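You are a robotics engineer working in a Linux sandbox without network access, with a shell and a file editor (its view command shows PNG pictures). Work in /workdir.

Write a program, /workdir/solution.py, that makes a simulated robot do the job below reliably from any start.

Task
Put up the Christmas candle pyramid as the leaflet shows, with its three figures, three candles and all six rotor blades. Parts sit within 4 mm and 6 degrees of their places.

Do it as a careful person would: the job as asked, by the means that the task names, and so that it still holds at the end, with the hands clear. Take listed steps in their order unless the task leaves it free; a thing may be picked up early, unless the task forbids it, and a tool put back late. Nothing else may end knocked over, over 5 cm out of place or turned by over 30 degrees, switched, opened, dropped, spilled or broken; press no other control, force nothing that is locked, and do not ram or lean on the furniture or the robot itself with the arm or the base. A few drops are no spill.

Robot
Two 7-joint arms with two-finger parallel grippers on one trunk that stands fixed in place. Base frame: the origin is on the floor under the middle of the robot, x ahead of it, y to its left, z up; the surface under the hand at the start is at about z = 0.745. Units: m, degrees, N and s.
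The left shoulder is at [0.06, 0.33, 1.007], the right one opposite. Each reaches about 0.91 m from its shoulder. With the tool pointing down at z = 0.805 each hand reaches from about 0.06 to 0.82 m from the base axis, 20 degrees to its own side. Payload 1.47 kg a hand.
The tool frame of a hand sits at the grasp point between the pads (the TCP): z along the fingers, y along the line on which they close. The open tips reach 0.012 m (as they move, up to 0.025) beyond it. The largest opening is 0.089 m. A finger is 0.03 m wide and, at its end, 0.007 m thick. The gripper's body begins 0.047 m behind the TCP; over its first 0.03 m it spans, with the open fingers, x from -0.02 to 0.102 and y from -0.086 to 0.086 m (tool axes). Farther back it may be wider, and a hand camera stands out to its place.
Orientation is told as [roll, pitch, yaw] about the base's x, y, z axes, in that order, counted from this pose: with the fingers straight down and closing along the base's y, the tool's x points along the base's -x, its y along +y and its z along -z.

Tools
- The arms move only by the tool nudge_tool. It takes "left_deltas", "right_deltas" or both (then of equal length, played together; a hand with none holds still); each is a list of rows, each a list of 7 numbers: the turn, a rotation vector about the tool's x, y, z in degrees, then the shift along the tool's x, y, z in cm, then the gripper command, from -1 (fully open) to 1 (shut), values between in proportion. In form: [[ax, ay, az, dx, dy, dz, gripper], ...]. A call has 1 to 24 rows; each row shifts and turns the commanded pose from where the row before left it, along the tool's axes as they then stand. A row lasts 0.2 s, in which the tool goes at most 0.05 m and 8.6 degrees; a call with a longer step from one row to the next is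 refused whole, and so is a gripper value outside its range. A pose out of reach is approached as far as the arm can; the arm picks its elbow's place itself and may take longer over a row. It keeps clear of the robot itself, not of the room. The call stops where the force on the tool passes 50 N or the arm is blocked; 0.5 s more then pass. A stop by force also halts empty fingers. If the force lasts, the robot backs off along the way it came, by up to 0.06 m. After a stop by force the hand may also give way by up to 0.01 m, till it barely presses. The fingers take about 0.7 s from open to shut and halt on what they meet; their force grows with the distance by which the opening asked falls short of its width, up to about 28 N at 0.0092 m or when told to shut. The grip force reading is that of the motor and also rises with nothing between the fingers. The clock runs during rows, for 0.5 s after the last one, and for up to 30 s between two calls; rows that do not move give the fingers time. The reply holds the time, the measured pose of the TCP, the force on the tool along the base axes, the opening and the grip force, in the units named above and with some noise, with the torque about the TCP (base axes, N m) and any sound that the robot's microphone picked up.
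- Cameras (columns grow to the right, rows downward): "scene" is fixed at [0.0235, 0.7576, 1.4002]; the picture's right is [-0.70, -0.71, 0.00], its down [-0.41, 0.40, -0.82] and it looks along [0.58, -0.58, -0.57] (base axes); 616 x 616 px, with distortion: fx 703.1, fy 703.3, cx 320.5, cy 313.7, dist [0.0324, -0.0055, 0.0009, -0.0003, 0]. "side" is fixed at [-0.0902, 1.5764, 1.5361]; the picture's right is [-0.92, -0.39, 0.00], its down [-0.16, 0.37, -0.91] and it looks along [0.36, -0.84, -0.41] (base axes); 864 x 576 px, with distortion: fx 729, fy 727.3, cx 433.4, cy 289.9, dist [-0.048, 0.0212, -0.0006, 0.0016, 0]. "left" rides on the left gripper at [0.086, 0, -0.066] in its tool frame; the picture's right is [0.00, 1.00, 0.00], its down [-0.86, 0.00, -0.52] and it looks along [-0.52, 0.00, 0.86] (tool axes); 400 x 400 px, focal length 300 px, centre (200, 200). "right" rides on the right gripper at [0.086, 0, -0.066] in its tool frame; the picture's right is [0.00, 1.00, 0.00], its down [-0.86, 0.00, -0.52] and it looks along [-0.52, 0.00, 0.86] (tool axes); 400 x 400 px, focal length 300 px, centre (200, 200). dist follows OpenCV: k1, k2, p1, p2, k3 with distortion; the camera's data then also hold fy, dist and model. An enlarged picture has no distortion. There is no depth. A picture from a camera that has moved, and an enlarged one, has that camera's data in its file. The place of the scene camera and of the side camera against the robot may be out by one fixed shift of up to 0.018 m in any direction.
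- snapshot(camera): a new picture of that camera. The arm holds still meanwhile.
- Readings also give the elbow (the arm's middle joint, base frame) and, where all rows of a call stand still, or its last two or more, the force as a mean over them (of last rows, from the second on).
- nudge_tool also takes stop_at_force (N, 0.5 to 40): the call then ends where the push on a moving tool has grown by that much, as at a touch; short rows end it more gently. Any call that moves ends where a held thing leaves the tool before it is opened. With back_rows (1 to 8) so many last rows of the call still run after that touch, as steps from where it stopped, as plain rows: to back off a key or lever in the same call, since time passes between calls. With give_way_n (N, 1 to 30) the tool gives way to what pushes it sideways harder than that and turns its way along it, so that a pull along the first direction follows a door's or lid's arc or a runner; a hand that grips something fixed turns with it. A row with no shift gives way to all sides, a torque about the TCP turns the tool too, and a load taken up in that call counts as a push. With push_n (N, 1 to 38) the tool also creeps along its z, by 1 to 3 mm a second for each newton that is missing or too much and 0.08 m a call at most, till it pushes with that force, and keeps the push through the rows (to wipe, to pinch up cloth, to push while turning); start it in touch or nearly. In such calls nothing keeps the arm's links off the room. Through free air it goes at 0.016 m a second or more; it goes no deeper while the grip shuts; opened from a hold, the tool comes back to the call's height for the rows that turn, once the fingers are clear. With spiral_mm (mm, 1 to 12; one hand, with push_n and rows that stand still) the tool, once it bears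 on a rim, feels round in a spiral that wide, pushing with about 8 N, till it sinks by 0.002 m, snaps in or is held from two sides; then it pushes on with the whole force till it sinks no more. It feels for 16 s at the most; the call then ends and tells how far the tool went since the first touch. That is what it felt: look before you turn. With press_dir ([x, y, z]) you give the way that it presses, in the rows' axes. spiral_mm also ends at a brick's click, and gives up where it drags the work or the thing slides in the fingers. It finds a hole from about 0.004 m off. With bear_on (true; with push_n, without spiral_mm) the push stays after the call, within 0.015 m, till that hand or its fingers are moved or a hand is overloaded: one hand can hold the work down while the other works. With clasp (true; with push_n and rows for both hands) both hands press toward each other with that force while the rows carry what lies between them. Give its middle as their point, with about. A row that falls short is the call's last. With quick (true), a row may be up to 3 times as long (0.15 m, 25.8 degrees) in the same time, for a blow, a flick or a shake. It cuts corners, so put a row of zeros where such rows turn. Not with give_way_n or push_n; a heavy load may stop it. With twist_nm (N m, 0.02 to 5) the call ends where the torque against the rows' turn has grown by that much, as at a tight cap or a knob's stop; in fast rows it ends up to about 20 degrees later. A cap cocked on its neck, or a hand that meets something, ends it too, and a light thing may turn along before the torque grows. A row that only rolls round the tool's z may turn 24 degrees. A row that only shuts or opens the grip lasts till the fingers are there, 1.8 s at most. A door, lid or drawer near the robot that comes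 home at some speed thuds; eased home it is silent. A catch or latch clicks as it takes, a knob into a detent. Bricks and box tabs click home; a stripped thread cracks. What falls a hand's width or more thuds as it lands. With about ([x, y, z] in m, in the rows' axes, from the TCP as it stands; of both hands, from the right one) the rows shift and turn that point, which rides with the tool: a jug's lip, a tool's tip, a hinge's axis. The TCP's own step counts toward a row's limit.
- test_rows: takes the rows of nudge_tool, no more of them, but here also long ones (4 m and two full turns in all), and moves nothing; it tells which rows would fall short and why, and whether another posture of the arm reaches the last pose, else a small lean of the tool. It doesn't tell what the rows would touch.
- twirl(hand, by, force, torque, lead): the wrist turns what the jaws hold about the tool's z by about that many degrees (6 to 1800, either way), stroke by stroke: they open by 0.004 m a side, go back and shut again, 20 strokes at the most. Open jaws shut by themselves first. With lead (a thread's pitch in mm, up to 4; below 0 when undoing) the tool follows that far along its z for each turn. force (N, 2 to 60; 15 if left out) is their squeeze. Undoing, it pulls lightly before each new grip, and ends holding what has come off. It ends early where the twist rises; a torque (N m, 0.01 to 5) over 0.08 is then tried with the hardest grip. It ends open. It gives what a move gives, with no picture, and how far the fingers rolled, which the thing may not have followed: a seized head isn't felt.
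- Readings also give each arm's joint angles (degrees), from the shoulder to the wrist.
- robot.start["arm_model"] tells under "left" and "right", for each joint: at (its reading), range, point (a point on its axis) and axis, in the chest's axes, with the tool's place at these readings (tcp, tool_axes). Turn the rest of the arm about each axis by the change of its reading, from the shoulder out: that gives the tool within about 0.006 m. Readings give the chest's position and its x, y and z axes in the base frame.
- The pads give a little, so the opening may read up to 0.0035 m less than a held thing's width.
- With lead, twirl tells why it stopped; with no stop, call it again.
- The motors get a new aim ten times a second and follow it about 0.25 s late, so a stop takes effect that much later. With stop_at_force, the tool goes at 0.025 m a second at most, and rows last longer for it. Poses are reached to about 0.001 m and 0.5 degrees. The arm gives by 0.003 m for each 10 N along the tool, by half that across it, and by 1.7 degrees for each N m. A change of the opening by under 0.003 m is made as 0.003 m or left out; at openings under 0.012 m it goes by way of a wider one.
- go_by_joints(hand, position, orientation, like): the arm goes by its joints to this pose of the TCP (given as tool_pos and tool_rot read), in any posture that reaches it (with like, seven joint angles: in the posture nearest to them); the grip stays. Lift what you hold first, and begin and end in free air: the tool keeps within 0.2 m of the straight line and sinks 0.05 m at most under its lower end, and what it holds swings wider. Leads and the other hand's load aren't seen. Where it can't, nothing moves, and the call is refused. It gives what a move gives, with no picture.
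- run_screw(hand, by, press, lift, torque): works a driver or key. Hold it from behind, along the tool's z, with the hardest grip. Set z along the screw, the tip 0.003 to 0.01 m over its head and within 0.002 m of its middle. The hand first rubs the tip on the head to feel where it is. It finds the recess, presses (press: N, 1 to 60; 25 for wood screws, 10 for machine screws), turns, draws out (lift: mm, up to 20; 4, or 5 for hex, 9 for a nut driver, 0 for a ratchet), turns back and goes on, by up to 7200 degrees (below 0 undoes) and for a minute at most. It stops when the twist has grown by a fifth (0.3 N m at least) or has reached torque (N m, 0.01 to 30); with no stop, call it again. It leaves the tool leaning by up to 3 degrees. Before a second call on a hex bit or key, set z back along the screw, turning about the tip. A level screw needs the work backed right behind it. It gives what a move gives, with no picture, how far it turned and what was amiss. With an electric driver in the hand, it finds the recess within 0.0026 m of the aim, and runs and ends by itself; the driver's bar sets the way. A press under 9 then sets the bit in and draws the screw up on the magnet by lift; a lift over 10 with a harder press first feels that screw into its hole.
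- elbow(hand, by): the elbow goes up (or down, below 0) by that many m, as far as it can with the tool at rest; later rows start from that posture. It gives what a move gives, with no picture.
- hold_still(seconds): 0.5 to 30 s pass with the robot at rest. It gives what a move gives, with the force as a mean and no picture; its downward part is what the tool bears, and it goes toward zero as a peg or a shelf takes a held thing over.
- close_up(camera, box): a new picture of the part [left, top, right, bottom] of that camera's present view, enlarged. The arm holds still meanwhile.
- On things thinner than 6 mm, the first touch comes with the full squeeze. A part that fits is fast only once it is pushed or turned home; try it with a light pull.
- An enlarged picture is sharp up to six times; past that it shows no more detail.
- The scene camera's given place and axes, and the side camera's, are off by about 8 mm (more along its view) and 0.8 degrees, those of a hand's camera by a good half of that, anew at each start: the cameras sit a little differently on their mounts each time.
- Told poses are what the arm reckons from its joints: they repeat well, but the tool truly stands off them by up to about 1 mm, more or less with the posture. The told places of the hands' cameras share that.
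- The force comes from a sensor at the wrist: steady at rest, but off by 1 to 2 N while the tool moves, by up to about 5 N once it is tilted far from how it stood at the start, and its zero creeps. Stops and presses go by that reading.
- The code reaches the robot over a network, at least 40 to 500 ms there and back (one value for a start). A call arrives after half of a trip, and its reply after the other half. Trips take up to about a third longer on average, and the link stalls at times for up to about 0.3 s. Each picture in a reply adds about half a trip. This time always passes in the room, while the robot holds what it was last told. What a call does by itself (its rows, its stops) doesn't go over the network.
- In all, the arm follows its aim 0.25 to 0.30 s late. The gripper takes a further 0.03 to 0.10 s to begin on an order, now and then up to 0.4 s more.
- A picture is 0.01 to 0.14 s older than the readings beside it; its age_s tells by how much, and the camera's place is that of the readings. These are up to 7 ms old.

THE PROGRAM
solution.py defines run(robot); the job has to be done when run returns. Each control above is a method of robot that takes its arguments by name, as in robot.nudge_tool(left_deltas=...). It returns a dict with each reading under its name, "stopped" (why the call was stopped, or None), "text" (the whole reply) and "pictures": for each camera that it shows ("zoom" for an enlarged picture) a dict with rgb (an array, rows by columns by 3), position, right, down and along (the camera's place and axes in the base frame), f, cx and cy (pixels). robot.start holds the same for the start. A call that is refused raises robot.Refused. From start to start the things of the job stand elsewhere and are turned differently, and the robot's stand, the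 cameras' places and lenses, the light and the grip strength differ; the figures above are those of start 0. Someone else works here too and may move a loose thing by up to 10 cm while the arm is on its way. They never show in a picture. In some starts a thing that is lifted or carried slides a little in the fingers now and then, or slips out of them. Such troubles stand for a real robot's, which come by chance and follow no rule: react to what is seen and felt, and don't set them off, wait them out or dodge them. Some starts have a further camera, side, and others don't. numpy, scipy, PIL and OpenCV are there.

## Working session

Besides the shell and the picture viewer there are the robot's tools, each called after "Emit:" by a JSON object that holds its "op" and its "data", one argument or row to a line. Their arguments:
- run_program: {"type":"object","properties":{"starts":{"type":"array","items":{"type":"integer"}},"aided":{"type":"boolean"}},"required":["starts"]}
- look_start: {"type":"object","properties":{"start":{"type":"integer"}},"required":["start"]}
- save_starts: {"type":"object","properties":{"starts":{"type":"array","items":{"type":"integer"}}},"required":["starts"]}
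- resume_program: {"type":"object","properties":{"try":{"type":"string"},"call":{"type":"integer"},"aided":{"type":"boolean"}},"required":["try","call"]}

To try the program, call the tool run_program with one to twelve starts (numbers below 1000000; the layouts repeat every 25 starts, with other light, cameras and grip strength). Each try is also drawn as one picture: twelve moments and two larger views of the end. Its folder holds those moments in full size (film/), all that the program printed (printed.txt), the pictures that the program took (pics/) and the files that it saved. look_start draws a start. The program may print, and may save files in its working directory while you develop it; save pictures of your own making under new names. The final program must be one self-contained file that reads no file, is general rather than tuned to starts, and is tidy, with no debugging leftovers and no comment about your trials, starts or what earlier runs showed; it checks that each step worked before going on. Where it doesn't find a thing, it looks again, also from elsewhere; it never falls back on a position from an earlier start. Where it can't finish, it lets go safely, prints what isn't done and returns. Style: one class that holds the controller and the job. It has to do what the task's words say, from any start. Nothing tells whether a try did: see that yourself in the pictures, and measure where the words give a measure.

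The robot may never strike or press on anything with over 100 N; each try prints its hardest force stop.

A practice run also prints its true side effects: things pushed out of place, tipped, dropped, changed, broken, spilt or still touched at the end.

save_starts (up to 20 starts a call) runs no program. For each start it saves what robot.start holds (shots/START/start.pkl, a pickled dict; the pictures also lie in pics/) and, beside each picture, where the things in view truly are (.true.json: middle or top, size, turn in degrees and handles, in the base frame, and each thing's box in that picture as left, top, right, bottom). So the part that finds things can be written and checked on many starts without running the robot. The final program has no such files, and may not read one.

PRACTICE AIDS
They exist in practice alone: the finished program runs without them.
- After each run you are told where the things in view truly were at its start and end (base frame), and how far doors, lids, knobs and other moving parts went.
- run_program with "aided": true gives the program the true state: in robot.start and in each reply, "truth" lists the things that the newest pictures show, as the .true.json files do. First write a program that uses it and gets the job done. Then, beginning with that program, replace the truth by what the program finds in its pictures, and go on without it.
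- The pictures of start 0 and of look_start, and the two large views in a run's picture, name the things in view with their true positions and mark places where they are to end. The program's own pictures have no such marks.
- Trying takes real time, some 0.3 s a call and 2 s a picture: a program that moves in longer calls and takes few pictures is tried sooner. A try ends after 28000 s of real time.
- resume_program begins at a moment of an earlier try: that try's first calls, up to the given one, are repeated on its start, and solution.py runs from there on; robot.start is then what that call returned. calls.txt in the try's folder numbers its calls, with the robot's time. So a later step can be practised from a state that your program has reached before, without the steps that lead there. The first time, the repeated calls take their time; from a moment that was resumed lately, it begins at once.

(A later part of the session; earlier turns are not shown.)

```bash
cd /workdir; sed -n 1,420p src/e_job.py
```

```text
# ---------------------------------------------------------------- the controller and the job

class Setback(Exception):
    """A step failed in a way that a fresh look and another try may mend."""


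class PyramidBuilder:
    def __init__(self, robot):
        self.robot = robot
        self.state = robot.start
        self.arms = {hand: arm_chain(robot.start, hand) for hand in HANDS}
        self.aim = {hand: self.tool(hand) for hand in HANDS}
        self.opening = dict.fromkeys(HANDS, WIDEST)
        self.held = dict.fromkeys(HANDS)
        self.parked = dict.fromkeys(HANDS, False)
        self.mount_error = dict.fromkeys(HANDS, np.eye(4))
        self.wood = {}
        self.things = []
        self.clues = []
        self.busy_with = None
        self.vain_searches = 0
        self.luck = np.random.default_rng(0)
        scene = robot.start["pictures"]["scene"]
        eye, sight = np.array(scene["position"]), np.array(scene["along"])
        self.bench = turn("z", heading(eye + sight * (TABLE - eye[2]) / sight[2])) @ shift(0.65, 0, TABLE)

    # ------------------------------------------------------------ readings

    def tool(self, hand):
        pose = shift(*self.state[hand + "_tool_pos"])
        pose[:3, :3] = Rotation.from_euler("xyz", self.state[hand + "_tool_rot"], degrees=True).as_matrix()
        return pose @ TOOL_DOWN

    def joints(self, hand):
        return np.radians(self.state[hand + "_joint angles"])

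    def gap(self, hand):
        return self.state[hand + "_finger_gap"]

    def force(self, hand):
        return np.array(self.state[hand + "_ft_force"])

    def load_pose(self, hand):
        return self.tool(hand) @ self.held[hand].in_hand

    # ------------------------------------------------------------ what is where

    def all_of(self, *kinds):
        return [thing for thing in self.things if thing.kind in kinds]

    def obstacles(self, *but):
        return [thing for thing in self.things if all(thing is not other for other in (*self.held.values(), *but))]

    def surroundings(self, *but):
        return [(thing.shape, thing.pose) for thing in self.obstacles(*but)]

    def children(self, parent):
        return [thing for thing in self.things if thing.parent is parent]

    def family(self, thing):
        return [thing] + [member for child in self.children(thing) for member in self.family(child)]

    def relocate(self, thing, pose):
        """Notes a thing's new pose; what is mounted on it goes along."""
        change = pose @ inverse(thing.pose)
        for member in self.family(thing):
            member.pose = change @ member.pose

    def lose(self, thing):
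        """Drops a thing from the stock, keeping its last place as a clue for the search."""
        self.clues.append(apply(thing.pose, thing.shape.middle))
        family = self.family(thing)
        self.things = [other for other in self.things if all(other is not member for member in family)]

    def missing(self):
        return [kind for kind, count in KIT.items() if len(self.all_of(kind)) < count]

    def to_do(self, kind):
        return KIT[kind] - sum(thing.parent is not None for thing in self.all_of(kind))

    def due(self):
        """The kinds of the first step of the leaflet that is not done."""
        return next((kinds for kinds in ORDER if any(map(self.to_do, kinds))), ())

    def free_seats(self, kind):
        """What takes a part of this kind, and the open places on it."""
        holder = self.all_of(SEATS[kind].holder)[0]
        taken = [child.seat for child in self.children(holder)]
        return holder, [seat for seat in SEATS[kind].places if not any(np.allclose(seat, other) for other in taken)]

    def note_if_seated(self, thing):
        """Counts a thing as done if it sits in an open place."""
        if thing.kind in SEATS and self.all_of(SEATS[thing.kind].holder):
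            holder, seats = self.free_seats(thing.kind)
            for seat in seats if holder.parent or holder.kind == "plinth" else ():
                off = inverse(holder.pose @ seat) @ thing.pose
                askew = np.degrees(norm(twist(off, spins(thing.kind))).min()) if thing.kind in KEYED else tilt(off)
                if norm(off[:3, 3]) < 3 * MM and askew < (9 if thing.kind in ("hub", "blade") else 5):
                    thing.parent, thing.seat = holder, seat
                    if thing.kind not in ("hub", "blade"):
                        thing.pose = holder.pose @ seat @ turn("z", heading(off[:2, 0]))
        return thing.parent is not None

    # ------------------------------------------------------------ moving

    def nudge(self, hand, rows, **options):
        grip = float(np.clip(1 - 2 * self.opening[hand] / WIDEST, -1, 1))
        self.state = self.robot.nudge_tool(**{hand + "_deltas": [[*map(float, row), grip] for row in rows]}, **options)

    def check_load(self, hand):
        load = self.held[hand]
        if load and self.gap(hand) < 0.5 * load.width:
            load.pose, self.held[hand] = self.load_pose(hand), None
            self.lose(load)
            raise Setback(f"the {load.kind} slipped out of the fingers")

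    def set_jaws(self, hand, opening):
        self.opening[hand] = opening
        self.nudge(hand, np.zeros((1, 6)))

    def glide(self, hand, goal, step=10 * MM, touch=None):
        """Moves the tool along a straight line; False if something stopped it."""
        start, self.parked[hand] = self.aim[hand], False
        way, spin = (inverse(start) @ goal)[:3, 3], twist(start, goal)
        count = int(max(norm(way) / step, np.degrees(norm(spin)) / 4)) + 1
        rows = [np.r_[np.degrees(spin), 100 * Rotation.from_rotvec(-spin * i / count).apply(way)] / count
                for i in range(count)]
        for first in range(0, count, 24):
            self.nudge(hand, rows[first:first + 24], **({"stop_at_force": touch} if touch else {}))
            if self.state["stopped"]:
                break
        share = (inverse(start) @ self.tool(hand))[:3, 3] @ way / max(way @ way, 1e-9) if self.state["stopped"] else 1
        self.aim[hand] = start @ screw(np.r_[way * share, spin * np.clip(share, 0, 1)])
        if norm((self.aim[hand] - self.tool(hand))[:3, 3]) > 4 * MM:
            self.aim[hand] = self.tool(hand)
        self.check_load(hand)
        return not self.state["stopped"]

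    def slide(self, hand, way, step=10 * MM, touch=None):
        return self.glide(hand, shift(*way) @ self.aim[hand], step, touch)

    def swing(self, hand, joints):
        pose, self.parked[hand] = forward(self.arms[hand], joints[None])[0][0], False
        angles = Rotation.from_matrix((pose @ TOOL_DOWN)[:3, :3]).as_euler("xyz", degrees=True)
        try:
            self.state = self.robot.go_by_joints(hand=hand, position=pose[:3, 3].tolist(), orientation=angles.tolist(),
                                                 like=np.degrees(joints).tolist())
        except self.robot.Refused as refusal:
            raise Setback(f"the {hand} arm could not take its way") from refusal
        self.aim[hand] = self.tool(hand) if self.state["stopped"] else pose
        self.check_load(hand)
        if self.state["stopped"]:
            raise Setback(f"the {hand} arm was stopped on its way")

    def arm_balls(self, hand, joints):
        """Balls round an arm, its fingers and what it holds, for rows of joint angles."""
        balls, load = whole_hand(self.gap(hand)), self.held[hand]
        if load:
            balls = np.vstack([balls, dots(apply(load.in_hand, thinned(load.shape.skin, 5 * MM)))])
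        return np.hstack([carried(forward(self.arms[hand], joints)[0], balls), link_balls(self.arms[hand], joints)])

    def room(self, hand, joints):
        """How far the arm stays from everything else, for rows of joint angles."""
        other = HANDS[hand == "left"]
        mine = self.arm_balls(hand, joints)
        theirs = self.arm_balls(other, self.joints(other)[None])[0]
        big, theirs = mine[:, mine[0, :, 3] > 15 * MM], theirs[theirs[:, 3] > 15 * MM]
        apart = norm(big[:, :, None, :3] - theirs[:, :3]) - big[:, :, None, 3] - theirs[:, 3]
        return np.minimum(clearance(mine, self.obstacles()), apart.min((1, 2)) - 0.04)

    def is_free(self, hand, path, margin):
        """Whether a run of postures keeps the margin, or gains on it from ends that have less."""
        room, tools = self.room(hand, path), forward(self.arms[hand], path)[0][:, :3, 3]
        return np.all(room >= np.min([np.full(len(path), margin), room[0] - 2 * MM + 0.1 * norm(tools - tools[0]),
                                      room[-1] - 2 * MM + 0.1 * norm(tools - tools[-1])], 0))

    def raised(self, hand, joints, height):
        """A posture like this one with the tool at least that high, drawn in if need be."""
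        pose = forward(self.arms[hand], joints[None])[0][0]
        rise = height - pose[2, 3]
        if rise < 5 * MM:
            return joints
        inward = polar(1, heading(self.arms[hand].points[0] - pose[:3, 3]))
        poses = [shift(*(rise * UP + back * inward)) @ pose for back in (0, 0.03, 0.08, -0.05)]
        found, strain = solve(self.arms[hand], np.array(poses), joints)
        return found[np.argmax(np.isfinite(strain))] if np.isfinite(strain).any() else joints

    def route(self, hand, goal):
        """The lowest free way by the joints to the goal posture, as a list of postures, or None."""
        start = self.joints(hand)
        floor = forward(self.arms[hand], np.array([start, goal]))[0][:, 2, 3].min()
        for rise in (0, 0.03, 0.06, 0.09, 0.13, 0.18, 0.24, 0.32):
            stops = [start, self.raised(hand, start, floor + rise), self.raised(hand, goal, floor + rise), goal]
            stops = [start] + [b for a, b in zip(stops, stops[1:]) if np.abs(b - a).max() > 1e-6]
            path = np.vstack([start] + [np.linspace(a, b, 3 + int(np.abs(b - a).max() / 0.02))
                                        for a, b in zip(stops, stops[1:])])
            if self.is_free(hand, path, 0.025):
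                return stops
        return None

    def travel(self, hand, goal):
        """Goes to a posture in short hops; False, without moving, if no way is free."""
        stops = self.route(hand, goal)
        if stops is None:
            return False
        for a, b in zip(stops, stops[1:]):
            hops = int(np.max(np.abs(b - a) / np.radians([30, 30, 30, 40, 50, 40, 60]))) + 1
            for joints in np.linspace(a, b, hops + 1)[1:]:
                self.swing(hand, joints)
        return True

    def go_to(self, hand, poses):
        """Goes to the first of the poses to which there is a free way; False if there is none."""
        joints, strain = solve(self.arms[hand], np.array(poses))
        joints = joints[np.isfinite(strain)]
        free = joints[self.room(hand, joints) > 0.015] if len(joints) else []
        return any(self.travel(hand, goal) for goal in free[:4])

    def move(self, hand, pose):
        """Goes to a pose: straight if it is near and the line is free, else by the joints."""
        tool = self.tool(hand)
        step = np.r_[(inverse(tool) @ pose)[:3, 3], twist(tool, pose)]
        if norm(step[:3]) < 0.15 and norm(step[3:]) < 0.55:
            line = [tool @ screw(step * share) for share in np.linspace(0, 1, 5 + int(norm(step[:3]) / (6 * MM)))]
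            path, strain = solve(self.arms[hand], np.array(line), self.joints(hand))
            if np.isfinite(strain).all() and self.is_free(hand, path, 6 * MM):
                if not self.glide(hand, pose, 15 * MM):
                    raise Setback(f"the {hand} arm was stopped on its way")
                return
        joints, strain = solve(self.arms[hand], pose)
        if not (np.isfinite(strain[0]) and self.travel(hand, joints[0])):
            raise Setback(f"the {hand} arm found no free way")

    def park(self, hand):
        shoulder = self.arms[hand].points[0]
        outward = np.sign(shoulder[1])
        self.parked[hand] = self.parked[hand] or self.go_to(hand, [
            shift(*(shoulder + polar(0.38, outward * side) + 0.1 * UP)) @ leaning(outward * side, 15)
            for side in (25, 40, 10)])

    def clear_for(self, hand):
        self.park(HANDS[hand == "left"])

    # ------------------------------------------------------------ looking

    def camera(self, hand, tool):
        return Record(pose=tool @ inverse(self.mount_error[hand]) @ CAMERA, f=300, centre=200)

    def picture(self, hand, points=None):
        """A view from a hand's camera, enlarged on the given points if there are any."""
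        tool = self.tool(hand)
        if points is None:
            shot = self.robot.snapshot(camera=hand)["pictures"][hand]
        else:
            pixels = np.clip(project(self.camera(hand, tool), points), 0, 400)
            size = int(np.clip(np.ptp(pixels, axis=0).max() + 24, 68, 400))
            left, top = np.clip((pixels.min(0) + pixels.max(0) - size) / 2, 0, 400 - size).astype(int).tolist()
            shot = self.robot.close_up(camera=hand, box=[left, top, left + size, top + size])["pictures"]["zoom"]
        told = shift(*shot["position"])
        told[:3, :3] = Rotation.from_matrix(np.transpose([shot["right"], shot["down"], shot["along"]])).as_matrix()
        view = make_view(np.asarray(shot["rgb"]), tool @ inverse(self.mount_error[hand]) @ inverse(tool) @ told,
                         shot["f"], np.array([shot["cx"], shot["cy"]]) - 0.5, tool, self.gap(hand))
        view.side = hand
        if self.held[hand]:
            view.load = [(self.held[hand].shape, self.load_pose(hand))]
        return view

    def calibrate(self, hand):
        """Finds how the camera really sits on its mount, from pictures of the hand's own fingers."""
        self.mount_error[hand], sights = np.eye(4), []
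        for opening in (WIDEST, 0.03):
            self.set_jaws(hand, opening)
            self.nudge(hand, np.zeros((2, 6)))
            for pose in finger_poses(self.gap(hand)):
                corners = MM * np.array(list(product((-19, 19), (-40, 3), (-2, 14))))
                view = self.picture(hand, apply(self.tool(hand) @ pose, corners))
                view.pose, view.hand = inverse(view.tool) @ view.pose, []
                sights.append((view, FINGER, pose))
        return mount_error(sights)

    def viewpoints(self, hand, target, distance, slant, side):
        """Tool poses from which the camera shows the target clear of the fingers, the handiest first."""
        natural = heading(target - self.arms[hand].points[0])
        sight = apply(CAMERA, distance * unit(np.array([0, -0.2, 1])))
        return [shift(*target) @ leaning(natural + side + more_side, 32 + slant + more_slant) @ shift(*-sight)
                for more_slant, more_side in sorted(product((0, -10, 10, -20, 20, -30), (0, 25, -25, 50, -50)),
                                                    key=lambda change: 2 * abs(change[0]) + abs(change[1]))]

    def survey(self, shots):
        """Wide views, each of a (target, distance, slant, side), taken by the hand that is handiest."""
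        first, second = sorted(HANDS, key=self.parked.get)
        turns = [(hand, np.inf) for hand in HANDS if self.held[hand]] or [(first, 0.1), (second, np.inf), (first, np.inf)]
        views, left_over = [], dict(enumerate(shots))
        for hand, across in turns:
            mine = [i for i, shot in left_over.items() if -shot[0][1] * np.sign(self.arms[hand].points[0, 1]) < across]
            if mine and not self.held[hand]:
                self.clear_for(hand)
                self.set_jaws(hand, 0.006)
            while mine:
                nearest = mine.pop(np.argmin([norm(shots[i][0] - self.tool(hand)[:3, 3]) for i in mine]))
                if self.go_to(hand, self.viewpoints(hand, *shots[nearest])):
                    views.append(self.picture(hand))
                    del left_over[nearest]
        return views

    def prepare(self, views, *but):
        """Readies views for a search, with the known things taken out of them."""
        for view in views:
            if view.side not in self.wood:
                self.wood[view.side] = table_tint([other for other in views if other.side == view.side])
            study(view, self.wood[view.side])
            for thing in self.obstacles(*but):
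                explain(view, thing)
        return views

    def enter(self, thing, views):
        """Adds a find to the stock, unless it is one too many or clashes with a known thing."""
        if thing.kind in self.missing() and overlap(thing.shape, thing.pose, self.obstacles()) < 0.45:
            self.things.append(thing)
            self.note_if_seated(thing)
            for view in views:
                explain(view, thing)

    def confirm(self, guess):
        """The thing as two close views show it, or None if it is not there."""
        middle = apply(guess.pose, guess.shape.middle)
        views = self.prepare(self.survey([(middle, 0.16 + guess.shape.radius, 20, side) for side in (35, -35)]))
        if not views:
            return None
        found = [appraise(guess.kind, guess.pose, views, self.obstacles()),
                 *detect(guess.kind, views, middle, 0.04, self.obstacles(), 1, self.luck)]
        best = max(found, key=lambda thing: thing.merit)
        return best if best.merit > 0.85 * SURE[guess.kind] else None

    def recognise(self, kinds, views, centre, reach):
        """Adds the missing things of these kinds that the views show; doubtful ones get a closer look."""
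        for doubts, kind in product((0, 0, 3), kinds):
            count = KIT[kind] - len(self.all_of(kind))
            for guess in detect(kind, views, centre, reach, self.obstacles(), count, self.luck) if count and views else ():
                if guess.merit > SURE[kind]:
                    self.enter(guess, views)
                elif (doubts and guess.merit > 0.3 * SURE[kind] and kind in self.missing()
                      and overlap(guess.shape, guess.pose, self.obstacles()) < 0.45):
                    doubts -= 1
                    for thing in filter(None, [self.confirm(guess)]):
                        self.enter(thing, views)

    def take_stock(self):
        """Looks over the whole bench for whatever is not accounted for."""
        jitter = self.luck.uniform(-0.06, 0.06, 2) * bool(self.things)
        spots = [apply(self.bench, np.r_[jitter + spot, 0])
                 for spot in product((-0.15, 0.12), (-0.44, -0.25, -0.06, 0.13, 0.32))]
        views = self.prepare(self.survey([(spot, 0.42, 0, 0) for spot in spots]))
        self.recognise(FIXTURES, views, self.bench[:3, 3], 0.65)
        shots = [(apply(holder.pose, np.array([0.08, 0, 0.04])), 0.3, 30, side)
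                 for holder in self.all_of("frame tray") for side in (30, -30)]
        shots += [(apply(holder.pose, np.array([x, y, 0.02])), 0.3, 20, side) for holder in self.all_of("blade tray")
                  for x, y, side in ((-0.13, 0.1, -50), (-0.13, -0.1, 50), (0.1, 0, 0))]
        views += self.prepare(self.survey(shots))
        for thing in in_racks(self.missing(), views, self.obstacles()):
            self.enter(thing, views)
        self.recognise(KIT, views, self.bench[:3, 3], 0.65)

    def search(self):
        """Looks for what is missing: round the last clue if there is one, else everywhere."""
        if self.clues:
            spot = np.r_[self.clues.pop()[:2], TABLE + 0.01]
            views = self.prepare(self.survey([(spot, 0.36, 15, side) for side in (45, 0, -45)]))
            for thing in in_racks(self.missing(), views, self.obstacles()):
                self.enter(thing, views)
            self.recognise(KIT, views, spot, 0.25)
        else:
            self.take_stock()
            self.vain_searches += bool(self.missing())

    def find_plinth(self):
        """Looks where the plinth stands now; what is on it has gone along."""
        plinth = self.all_of("plinth")[0]
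        family, middle = self.family(plinth), plinth.pose[:3, 3]
        views = self.prepare(self.survey([(middle, 0.42, 15, side) for side in (35, -35)]), *family)
        found = detect("plinth", views, middle, 0.15, self.obstacles(*family), 1, self.luck) if views else []
        if found and found[0].merit > 0.5 * SURE["plinth"]:
            poses = found[0].pose @ np.array(around(0, 0, 3))
            self.relocate(plinth, poses[np.argmin(norm(twist(plinth.pose, poses)))])

    def outlook(self, hand, base, points, seen, unlike, pitches=(0,)):
        """A tool pose near base that shows the points well, and from another side than the pose unlike does."""
        middle, across = points.mean(0), unit(base[:3, 1] * [1, 1, 0])
        changes = np.array(list(product((-0.035, 0, 0.035), (-0.045, -0.022, 0, 0.022, 0.045), (0, 0.03), pitches)))
        poses = np.array([shift(*(middle + a * np.cross(across, UP) + b * across + c * UP))
                          @ screw(np.r_[0, 0, 0, np.radians(pitch) * across]) @ shift(*-middle) @ base
                          for a, b, c, pitch in changes])
        joints, strain = solve(self.arms[hand], poses)
        good = np.flatnonzero(np.isfinite(strain))
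        good = good[self.room(hand, joints[good]) > 8 * MM] if len(good) else good
        if not len(good):
            raise Setback("there is no place to look from")
        mine = [(FINGER, pose) for pose in finger_poses(self.gap(hand))]
        mine += [(load.shape, load.in_hand) for load in [self.held[hand]] if load]
        others = [other for other in self.surroundings(*seen) if other[0].radius < 0.1]
        other_sight, worth = unit(self.camera(hand, unlike).pose[:3, 3] - middle), []
        for pose, change in zip(poses[good], changes[good]):
            camera = self.camera(hand, pose)
            sight = unit(camera.pose[:3, 3] - middle)
            shown = np.all(np.abs(project(camera, points) - [200, 175]) < [185, 160], 1)
            shown &= ~hidden(points, camera.pose[:3, 3], others + [(shape, pose @ place) for shape, place in mine])
            worth.append(shown.mean() + min(angle_between(sight, other_sight), 18) / 30 + min(sight[2], 0.7)
                         - 4 * norm(change[:3]) - 0.004 * abs(change[3]))
        return poses[good[np.argmax(worth)]]

    def locate(self, thing, views, spread, members=(), angles=(0,)):
        """Fits a thing, with these of its parts, to the views; tells the share of its edges that they confirm."""
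        sights = [(view, member.shape, inverse(thing.pose) @ member.pose) for member in (thing, *members) for view in views]
        others = self.surroundings(*(self.family(thing) if len(angles) > 1 else [thing]))
        fits = [(*fit(sights, thing.pose @ turn("z", angle), spread, others=others), angle) for angle in angles]
        pose, support, _ = max(fits, key=lambda result: result[1] - abs(result[2]) / 3000)
        if support > SEEN:
            self.relocate(thing, pose)
```

```bash
cd /workdir; sed -n 421,810p src/e_job.py
```

```text
        return support

    def locate_holder(self, holder, view):
        """Finds what is to take a part in a wide view; the turntable and the hub may have spun."""
        members = [child for child in self.children(holder) if child.kind in (*FIGURES, "blade")]
        for reach in (60, 180) if holder.kind in ("turntable", "hub") else (0,):
            if self.locate(holder, [view], PLAY[holder.kind], members, range(-reach, reach + 1, 20)) > SEEN:
                return True
        return False

    def check_grip(self, view):
        """Measures how the held part sits in the fingers, where it may have slid."""
        load, view.load = self.held[view.side], []
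        sights, pivot = [(view, load.shape, np.eye(4))], view.tool @ shift(0, 0, TIP - 0.01)
        pose, support = fit(sights, view.tool @ load.gripped, (0.6, 0.4, 0.6, 1.5, 2, 1.5), pivot)
        slid, better = fit(sights, view.tool @ load.gripped, (5, 0.5, 5, 2, 12, 2), pivot)
        if better > support + 0.08:
            pose, load.gripped = slid, inverse(view.tool) @ slid
        load.in_hand, view.load = inverse(view.tool) @ pose, [(load.shape, pose)]

    # ------------------------------------------------------------ planning

    def hand_costs(self, hand, thing, tools, width, rise):
        """The cost of having the hand at each tool pose, and of its way in and up; infinite where it can't be."""
        obstacles, arm = self.obstacles(thing), self.arms[hand]
        joints, costs = solve(arm, tools)
        gaps = clearance(link_balls(arm, joints), obstacles) - 8 * MM
        for poses, far in ((tools, False), (tools @ shift(0, 0, -0.02), False), (tools @ BACK_OFF, True),
                           (shift(0, 0, rise / 2) @ tools, False), (shift(0, 0, rise) @ tools, True)):
            live = np.isfinite(costs) & (gaps > MM)
            if live.any():
                gaps[live] = np.minimum(gaps[live], clearance(carried(poses[live], whole_hand(width + 2 * SLACK)),
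                                                              obstacles, 12 * MM))
                if far:
                    costs[live] = np.maximum(costs[live], solve(arm, poses[live], joints[live])[1])
        return costs + squeeze(gaps)

    def chart(self, thing, pose, rise):
        """The tool poses for a thing at a pose, by grip and spin, with a first guess of their cost for each hand."""
        grips, obstacles = GRIPS[thing.kind], self.obstacles(thing)
        tools = levelled(thing.kind, pose) @ spins(thing.kind) @ np.array([grip.pose for grip in grips])[:, None]
        sketches = {width: hand_sketch(width + 2 * SLACK) for width in {grip.width for grip in grips}}
        sketches = np.array([sketches[grip.width] for grip in grips])
        gaps = np.where(tools[..., 2, 2] < -0.2, 1.0, 0.0)
        for part in np.split(sketches, [12], 1):
            live = np.nonzero(gaps > MM)
            gaps[live] = np.minimum(gaps[live], clearance(carried(tools[live], part[live[0]]), obstacles, 12 * MM))
        costs, live = np.array([squeeze(gaps)] * 2), gaps > MM
        if live.any():
            _, some, index = np.unique(np.round(tools[live][:, :3, :2].reshape(-1, 6), 2), True, True, axis=0)
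            for hand, mine in zip(HANDS, costs):
                mine[live] += solve(self.arms[hand], tools[live][some])[1][index.ravel()] + 0.15 * self.parked[hand]
        # After failures, chance leads to other ways of doing it.
        whims = 0.5 * min(thing.failures, 3) * (self.luck.random((2, 1, len(tools[0]))) + self.luck.random((len(grips), 1)))
        return Record(pose=pose, rise=rise, tools=tools, costs=costs + whims + 0.15, whims=whims,
                      checked=np.zeros((2, len(grips)), bool))

    def seat_costs(self, kind):
        """The holder, its open places and their cost: far ones go first, and the rotor stays in balance."""
        holder, seats = self.free_seats(kind)
        places = np.array([(holder.pose @ seat)[:3, 3] for seat in seats])
        if kind == "blade":
            weight = sum(child.seat[:3, 0] for child in self.children(holder))
            return holder, seats, np.array([0.6 * norm(weight + seat[:3, 0]) for seat in seats])
        return holder, seats, (kind in FIGURES) * 15 * (norm(places[:, :2]).max() - norm(places[:, :2]))

    def stopovers(self, thing):
        """Free places between and on the trays where a thing can be laid down for another grip."""
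        trays, others = self.all_of("frame tray", "blade tray"), self.obstacles(thing)
        lines = [apply(holder.pose, np.linspace([-0.1, 0, 0], [0.1, 0, 0], 9)) for holder in trays]
        spots = np.vstack([lines[0] + share * (lines[1] - lines[0]) for share in np.linspace(-0.15, 1.15, 33)])
        spots[:, 2] = TABLE + 6 * MM * (clearance(dots(spots + 3 * MM * UP)[:, None], trays, table=False) < 0)
        disc = np.array([polar((thing.shape.radius + 5 * MM) * np.sqrt(i / 150), 137.5 * i) + 3 * MM * UP for i in range(151)])
        spots = spots[clearance(np.array([dots(spot + disc) for spot in spots]), others, table=False) > 2 * MM]
        room = clearance(dots(spots + 0.05 * UP)[:, None], self.obstacles(thing, *trays), 0.15, table=False)
        chosen = []
        for spot in spots[np.argsort(-room)]:
            if len(chosen) < 4 and all(norm(spot - other) > 0.1 for other in chosen):
                chosen.append(spot)
        poses = [shift(*spot) @ turn("z", angle) @ LYING.get(thing.kind, np.eye(4)) @ shift(*-thing.shape.middle)
                 for spot, angle in product(chosen, range(0, 360, 45))]
        return [shift(0, 0, pose_floor[2] - TABLE - lowest(thing.shape, pose)) @ pose
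                for pose, pose_floor in zip(poses, np.repeat(chosen, 8, 0))]

    def cheapest_way(self, thing, start, ends, extras, stops):
        """The best grip from the start to one of the ends, or to a stop from which another grip gets there."""
        grips, charts = GRIPS[thing.kind], [start, *ends, *stops]
        own = np.array([grip.cost for grip in grips])
        exact = np.where([grip.exact for grip in grips], own, np.inf)
        best, count = np.array([chart.costs.min(-1) for chart in charts]), len(ends) + 1
        for _ in range(500):
            finishes = best[1:count] + extras[:, None, None] + exact
            onward = best[count:] + finishes.min(0)
            totals = best[0] + np.vstack([finishes, best[count:] + own + onward.min((1, 2), keepdims=True) + 1.5])
            target, side, grip = np.unravel_index(np.argmin(totals), totals.shape)
            if np.isinf(totals.min()):
                break
            needs = [(0, side, grip), (target + 1, side, grip)]
            if target + 1 >= count:
                second = np.unravel_index(np.argmin(onward[target + 1 - count]), best[0].shape)
                needs += [(target + 1, *second), (1 + np.argmin(finishes[:, second[0], second[1]]), *second)]
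            for index, *choice in needs:
                chart, choice = charts[index], tuple(choice)
                if not chart.checked[choice]:
                    live = np.isfinite(chart.costs[choice])
                    chart.costs[choice][live] = chart.whims[choice][live] + 0.15 * self.parked[HANDS[choice[0]]] + self.hand_costs(
                        HANDS[choice[0]], thing, chart.tools[choice[1]][live], grips[choice[1]].width, chart.rise)
                    chart.checked[choice], best[index][choice] = True, chart.costs[choice].min()
                    break
            else:
                tool = start.tools[grip, np.argmin(start.costs[side, grip])]
                return Record(cost=totals.min(), hand=HANDS[side], thing=thing, width=grips[grip].width,
                              grip=inverse(thing.pose) @ tool, stop=charts[target + 1].pose if target + 1 >= count else None)
        return None

    def plan(self, thing):
        """How to take a thing so that it gets to its place, by way of a stop-over if need be; or None."""
        holder, seats, extras = self.seat_costs(thing.kind)
        start = self.chart(thing, thing.pose, LIFT)
        ends = [self.chart(thing, holder.pose @ seat, SEATS[thing.kind].free + 0.02) for seat in seats]
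        plan = self.cheapest_way(thing, start, ends, extras, [])
        if (not plan or plan.cost > 7 + 5 * thing.moves) and np.isfinite(start.costs).any():
            plan = self.cheapest_way(thing, start, ends, extras, [self.chart(thing, pose, LIFT) for pose in self.stopovers(thing)])
        return plan

    def best_hold(self, hand, poses, extras, rise):
        """The handiest of these poses for the held part: its number and the tool pose for it, or None."""
        load, tool = self.held[hand], self.tool(hand)
        tools = np.array([pose @ spins(load.kind) @ inverse(load.in_hand) for pose in poses])
        costs = self.hand_costs(hand, load, tools.reshape(-1, 4, 4), load.width, rise).reshape(len(poses), -1)
        costs += np.array(extras)[:, None] + 0.1 * np.array([norm(twist(tool, row)) for row in tools])
        best = np.unravel_index(np.argmin(costs), costs.shape)
        return (best[0], tools[best]) if np.isfinite(costs[best]) else None

    def is_covered(self, thing):
        """Whether another loose thing lies on it."""
        points = apply(thing.pose, thinned(thing.shape.skin, 3 * MM))
        loose = [other for other in self.obstacles(thing) if other.kind in SEATS and not other.parent]
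        return clearance(dots(np.vstack([points + rise * MM * UP for rise in (5, 12, 20)])), loose, table=False) < -0.5 * MM

    # ------------------------------------------------------------ taking and placing

    def inspect(self, hand, thing, base):
        """Finds a thing's exact pose from two views near a tool pose; False if it is not there."""
        points, views = apply(thing.pose, thinned(thing.shape.skin, thing.shape.radius / 3)), []
        self.move(hand, self.outlook(hand, shift(0, 0, 0.03) @ base, points, [thing], base, (0, -20, 20)))
        views.append(self.picture(hand))
        before = thing.pose
        if self.locate(thing, views, (2.5, 2.5, 2, 4, 4, 4)) < SEEN:
            return False
        self.move(hand, self.outlook(hand, base, points, [thing], self.tool(hand)))
        views.append(self.picture(hand, apply(thing.pose, thing.shape.skin)))
        thing.pose, support = fit([(view, thing.shape, np.eye(4)) for view in views], thing.pose, (2, 2, 2, 3, 3, 3),
                                  others=self.surroundings(thing))
        return support > SEEN and norm((thing.pose - before)[:3, 3]) < 0.03

    def take(self, plan):
        """Looks closely at a thing, grips it and lifts it."""
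        hand, thing = plan.hand, plan.thing
        self.clear_for(hand)
        self.set_jaws(hand, plan.width + 2 * SLACK)
        if not self.inspect(hand, thing, thing.pose @ plan.grip @ BACK_OFF):
            self.lose(thing)
            raise Setback(f"the {thing.kind} is not where it was")
        if self.note_if_seated(thing):
            return
        goal = thing.pose @ plan.grip
        if clearance(carried(goal, whole_hand(plan.width + 2 * SLACK)), self.obstacles(thing)) < -0.5 * MM:
            raise Setback(f"the {thing.kind} lies otherwise than it seemed")
        self.move(hand, goal @ shift(0, 0, -0.035))
        if self.glide(hand, goal @ shift(0, 0, -0.01), 5 * MM, touch=5):
            self.glide(hand, goal, 2 * MM, touch=4)
        if norm((self.tool(hand) - goal)[:3, 3]) > 2.5 * MM:
            self.glide(hand, goal @ BACK_OFF)
            raise Setback(f"the fingers met something on their way to the {thing.kind}")
        self.set_jaws(hand, 0)
        if not -4.5 * MM < self.gap(hand) - plan.width < 2.5 * MM:
            self.set_jaws(hand, max(plan.width, self.gap(hand)) + 2 * SLACK)
            self.glide(hand, goal @ BACK_OFF)
            raise Setback(f"the fingers did not close on the {thing.kind}")
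        thing.gripped = inverse(self.tool(hand)) @ thing.pose
        thing.gripped[1, 3] -= apply(thing.gripped, apply(plan.grip, np.array([0, 0, TIP - 0.005])))[1]
        thing.in_hand, thing.width, thing.stop, thing.origin, thing.tries = thing.gripped, plan.width, plan.stop, thing.pose, 0
        self.held[hand] = thing
        if not self.slide(hand, LIFT * UP, 3 * MM, touch=15):
            self.release(hand)
            raise Setback(f"the {thing.kind} is caught")

    def release(self, hand):
        load = self.held[hand]
        load.pose, self.held[hand] = self.load_pose(hand), None
        self.set_jaws(hand, load.width + 2 * SLACK)
        self.glide(hand, self.aim[hand] @ BACK_OFF, 5 * MM, touch=5)

    def put_down(self, hand):
        """Sets the held part on its stop-over, or else where it came from or on any free place."""
        load = self.held[hand]
        choice = self.best_hold(hand, [load.origin if load.stop is None else load.stop], [0], LIFT)
        for rise in () if choice else (0, 0.012):
            poses = [shift(0, 0, rise) @ pose for pose in self.stopovers(load)]
            choice = choice or poses and self.best_hold(hand, poses, np.zeros(len(poses)), LIFT)
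        if not choice:
            raise Setback(f"there is no place for the {load.kind}")
        self.move(hand, shift(0, 0, LIFT) @ choice[1])
        self.slide(hand, -(LIFT - 0.008) * UP, 4 * MM, touch=4) and self.slide(hand, -0.011 * UP, MM, touch=3)
        self.release(hand)
        load.moves += 1

    def insert(self, hand, goal):
        """Feels the held part into its seat, where goal is its pose; False if it found no way in."""
        load, axis = self.held[hand], goal[:3, 2]
        depth, spacing = SEATS[load.kind].depth, (0.5 if load.kind == "blade" else 1.0) * MM

        def height():
            return (self.load_pose(hand) - goal)[:3, 3] @ axis

        self.slide(hand, (depth + 2.5 * MM - height()) * axis, 2 * MM, touch=4)
        for i in range(6 + 4 * load.tries):
            aside = goal[:3, :3] @ polar(spacing * np.sqrt(i), 137.5 * i + 60 * load.tries)
            miss = (self.load_pose(hand) - goal)[:3, 3] - height() * axis - aside
            if norm(miss) > 0.35 * MM:
                self.slide(hand, -0.75 * miss)
            at_rest = self.force(hand)
            for push in (3.5, 6, 8):
                self.slide(hand, -(height() + 4 * MM) * axis, MM, touch=push)
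                if not 1.5 * MM < height() < depth - 3 * MM:
                    break
                # It is in, but binds: the hand follows the sideways push.
                pushed = self.force(hand) - at_rest
                self.slide(hand, 0.2 * MM * (pushed - (pushed @ axis) * axis) + 0.7 * MM * axis)
            if height() < min(0.4 * depth, 4 * MM):
                return True
            self.slide(hand, (depth + 2.5 * MM - height()) * axis, 3 * MM)
        self.slide(hand, (SEATS[load.kind].free + 0.015 - height()) * axis, 3 * MM)
        return False

    def choose_seat(self, hand):
        """The holder, and the pose on it, for the held part; None if the grip allows none."""
        load = self.held[hand]
        holder, seats, extras = self.seat_costs(load.kind)
        choice = self.best_hold(hand, [holder.pose @ seat for seat in seats], extras, SEATS[load.kind].free + 0.02)
        return choice and (holder, inverse(holder.pose) @ choice[1] @ load.in_hand)

    def place(self, hand, holder, seat):
        """Brings the held part to its place, looking on the way, sets it in and checks it."""
        load = self.held[hand]
        free = SEATS[load.kind].free
        pegs = self.all_of("pillar") if load.kind == "yoke" else []

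        def hover(height):
            return holder.pose @ seat @ shift(0, 0, free + height) @ inverse(load.in_hand)

        def mouth(radius):
            ring = around(66, 10, 3) if pegs else around(radius, free / MM, 8)
            return (holder.pose @ seat @ np.array(ring))[:, :3, 3]

        self.move(hand, self.outlook(hand, hover(0.035), mouth(8), [holder, *pegs], hover(0.01), (0, -25, 25)))
        views = [self.picture(hand)]
        self.check_grip(views[0])
        if not self.locate_holder(holder, views[0]):
            self.find_plinth()
            raise Setback(f"the {holder.kind} is not where it was")
        _, seat = self.choose_seat(hand) or (None, None)
        if seat is None:
            raise Setback(f"the {load.kind} can't be set in with this grip")
        self.move(hand, self.outlook(hand, hover(0.012), mouth(8), [holder, *pegs], self.tool(hand)))
        views.append(self.picture(hand, mouth(30)))
        if self.locate(holder, views, PLAY[holder.kind], pegs) < SEEN:
            raise Setback(f"the {holder.kind} can't be made out")
        self.move(hand, hover(0.007))
        views.append(self.picture(hand, np.vstack([mouth(15), apply(self.load_pose(hand), load.shape.skin)])))
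        self.check_grip(views[-1])
        self.locate(holder, views, np.multiply(PLAY[holder.kind], 0.5), pegs)
        self.glide(hand, hover(0.004), 2 * MM, touch=4)
        if not self.insert(hand, holder.pose @ seat):
            raise Setback(f"the {load.kind} did not go in")
        self.release(hand)
        self.verify(hand, load, holder, seat)

    def verify(self, hand, thing, holder, seat):
        """Checks that a thing has stayed in its place."""
        thing.pose = holder.pose @ seat
        view = self.picture(hand, np.vstack([apply(part.pose, part.shape.skin) for part in (thing, holder)[:1 + (holder.kind == "hub")]]))
        if holder.kind == "hub":
            self.locate(holder, [view], PLAY["hub"])
            thing.pose = holder.pose @ seat
        thing.pose, support = fit([(view, thing.shape, np.eye(4))], thing.pose, (0.5, 0.5, 2.5, 3, 3, 3), thing.pose,
                                  self.surroundings(thing))
        if support < SEEN or not self.note_if_seated(thing):
            self.look_again(thing)

    def look_again(self, thing):
        """Measures a thing anew from two sides."""
        middle = apply(thing.pose, thing.shape.middle)
        views = self.survey([(middle, 0.16 + thing.shape.radius, 20, side) for side in (35, -35)])
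        if self.locate(thing, views, (2.5, 2.5, 2.5, 5, 5, 5)) < SEEN:
            self.lose(thing)
            raise Setback(f"the {thing.kind} is not where it should be")
        self.note_if_seated(thing)

    # ------------------------------------------------------------ the job

    def get_ready(self):
        """Raises the hands and checks their cameras."""
        for hand in HANDS:
            self.slide(hand, max(0, 1.08 - self.tool(hand)[2, 3]) * UP, 0.04)
        for hand, outward in (("right", -1), ("left", 1)):
            self.clear_for(hand)
            results = []
            for side in (10, 25, -5, 40):
                if not results or results[-1][1] < 0.68:
                    self.go_to(hand, [shift(0.58, outward * 0.2, 1.05) @ leaning(-outward * side, 48)])
                    results.append(self.calibrate(hand))
            self.mount_error[hand] = max(results, key=lambda result: result[1])[0]

    def deliver(self, hand):
        load = self.busy_with = self.held[hand]
        choice = load.stop is None and load.tries < 3 and load.kind in self.due() and self.choose_seat(hand)
        try:
            self.place(hand, *choice) if choice else self.put_down(hand)
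        finally:
            load.tries += 1

    def fetch(self):
        """Takes the next part: awkward ones first, while there is a choice of places."""
        loose = [thing for thing in self.all_of(*self.due()) if not thing.parent]
        loose.sort(key=lambda thing: (self.is_covered(thing), thing.failures // 2, -round(tilt(thing.pose) / 20)))
        for self.busy_with in loose:
            plan = self.plan(self.busy_with)
            if plan:
                return self.take(plan)
        self.look_again(self.busy_with)
        raise Setback(f"no grip suits the {self.busy_with.kind}")

    def advance(self):
        """Takes the next step of the job."""
        holding, self.busy_with = [hand for hand in HANDS if self.held[hand]], None
        if holding:
            self.deliver(holding[0])
        elif self.missing():
            self.search()
        else:
            self.fetch()

    def recover(self):
        """After a setback: counts it against the thing in hand, and lifts the hands out of tight spots."""
        if self.busy_with:
            self.busy_with.failures += 1
        for hand in HANDS:
            if self.room(hand, self.joints(hand)[None])[0] < 5 * MM:
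                self.slide(hand, 0.02 * UP, 4 * MM, touch=5)

    def build(self):
        setbacks = 0
        while self.due() and setbacks < 40 and self.vain_searches < 4:
            try:
                self.advance()
            except Setback as setback:
                print(f"Setback: {setback}.")
                setbacks += 1
                with suppress(Setback):
                    self.recover()

    def leave(self):
        """Lets go of whatever is still held, and takes the hands clear."""
        for hand in HANDS:
            with suppress(Setback):
                if self.held[hand]:
                    self.put_down(hand)
            with suppress(Setback):
                if self.held[hand]:
                    self.slide(hand, (TABLE - self.tool(hand)[2, 3]) * UP, 4 * MM, touch=3)
                    self.release(hand)
        for hand in HANDS:
            with suppress(Setback):
                self.park(hand)

    def run(self):
        with suppress(Setback):
            self.get_ready()
            self.build()
        self.leave()
        undone = [f"{self.to_do(kind)} x {kind}" for kinds in ORDER for kind in kinds if self.to_do(kind)]
        print("Not done: " + ", ".join(undone) if undone else "The pyramid is up.")


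def run(robot):
    PyramidBuilder(robot).run()
```

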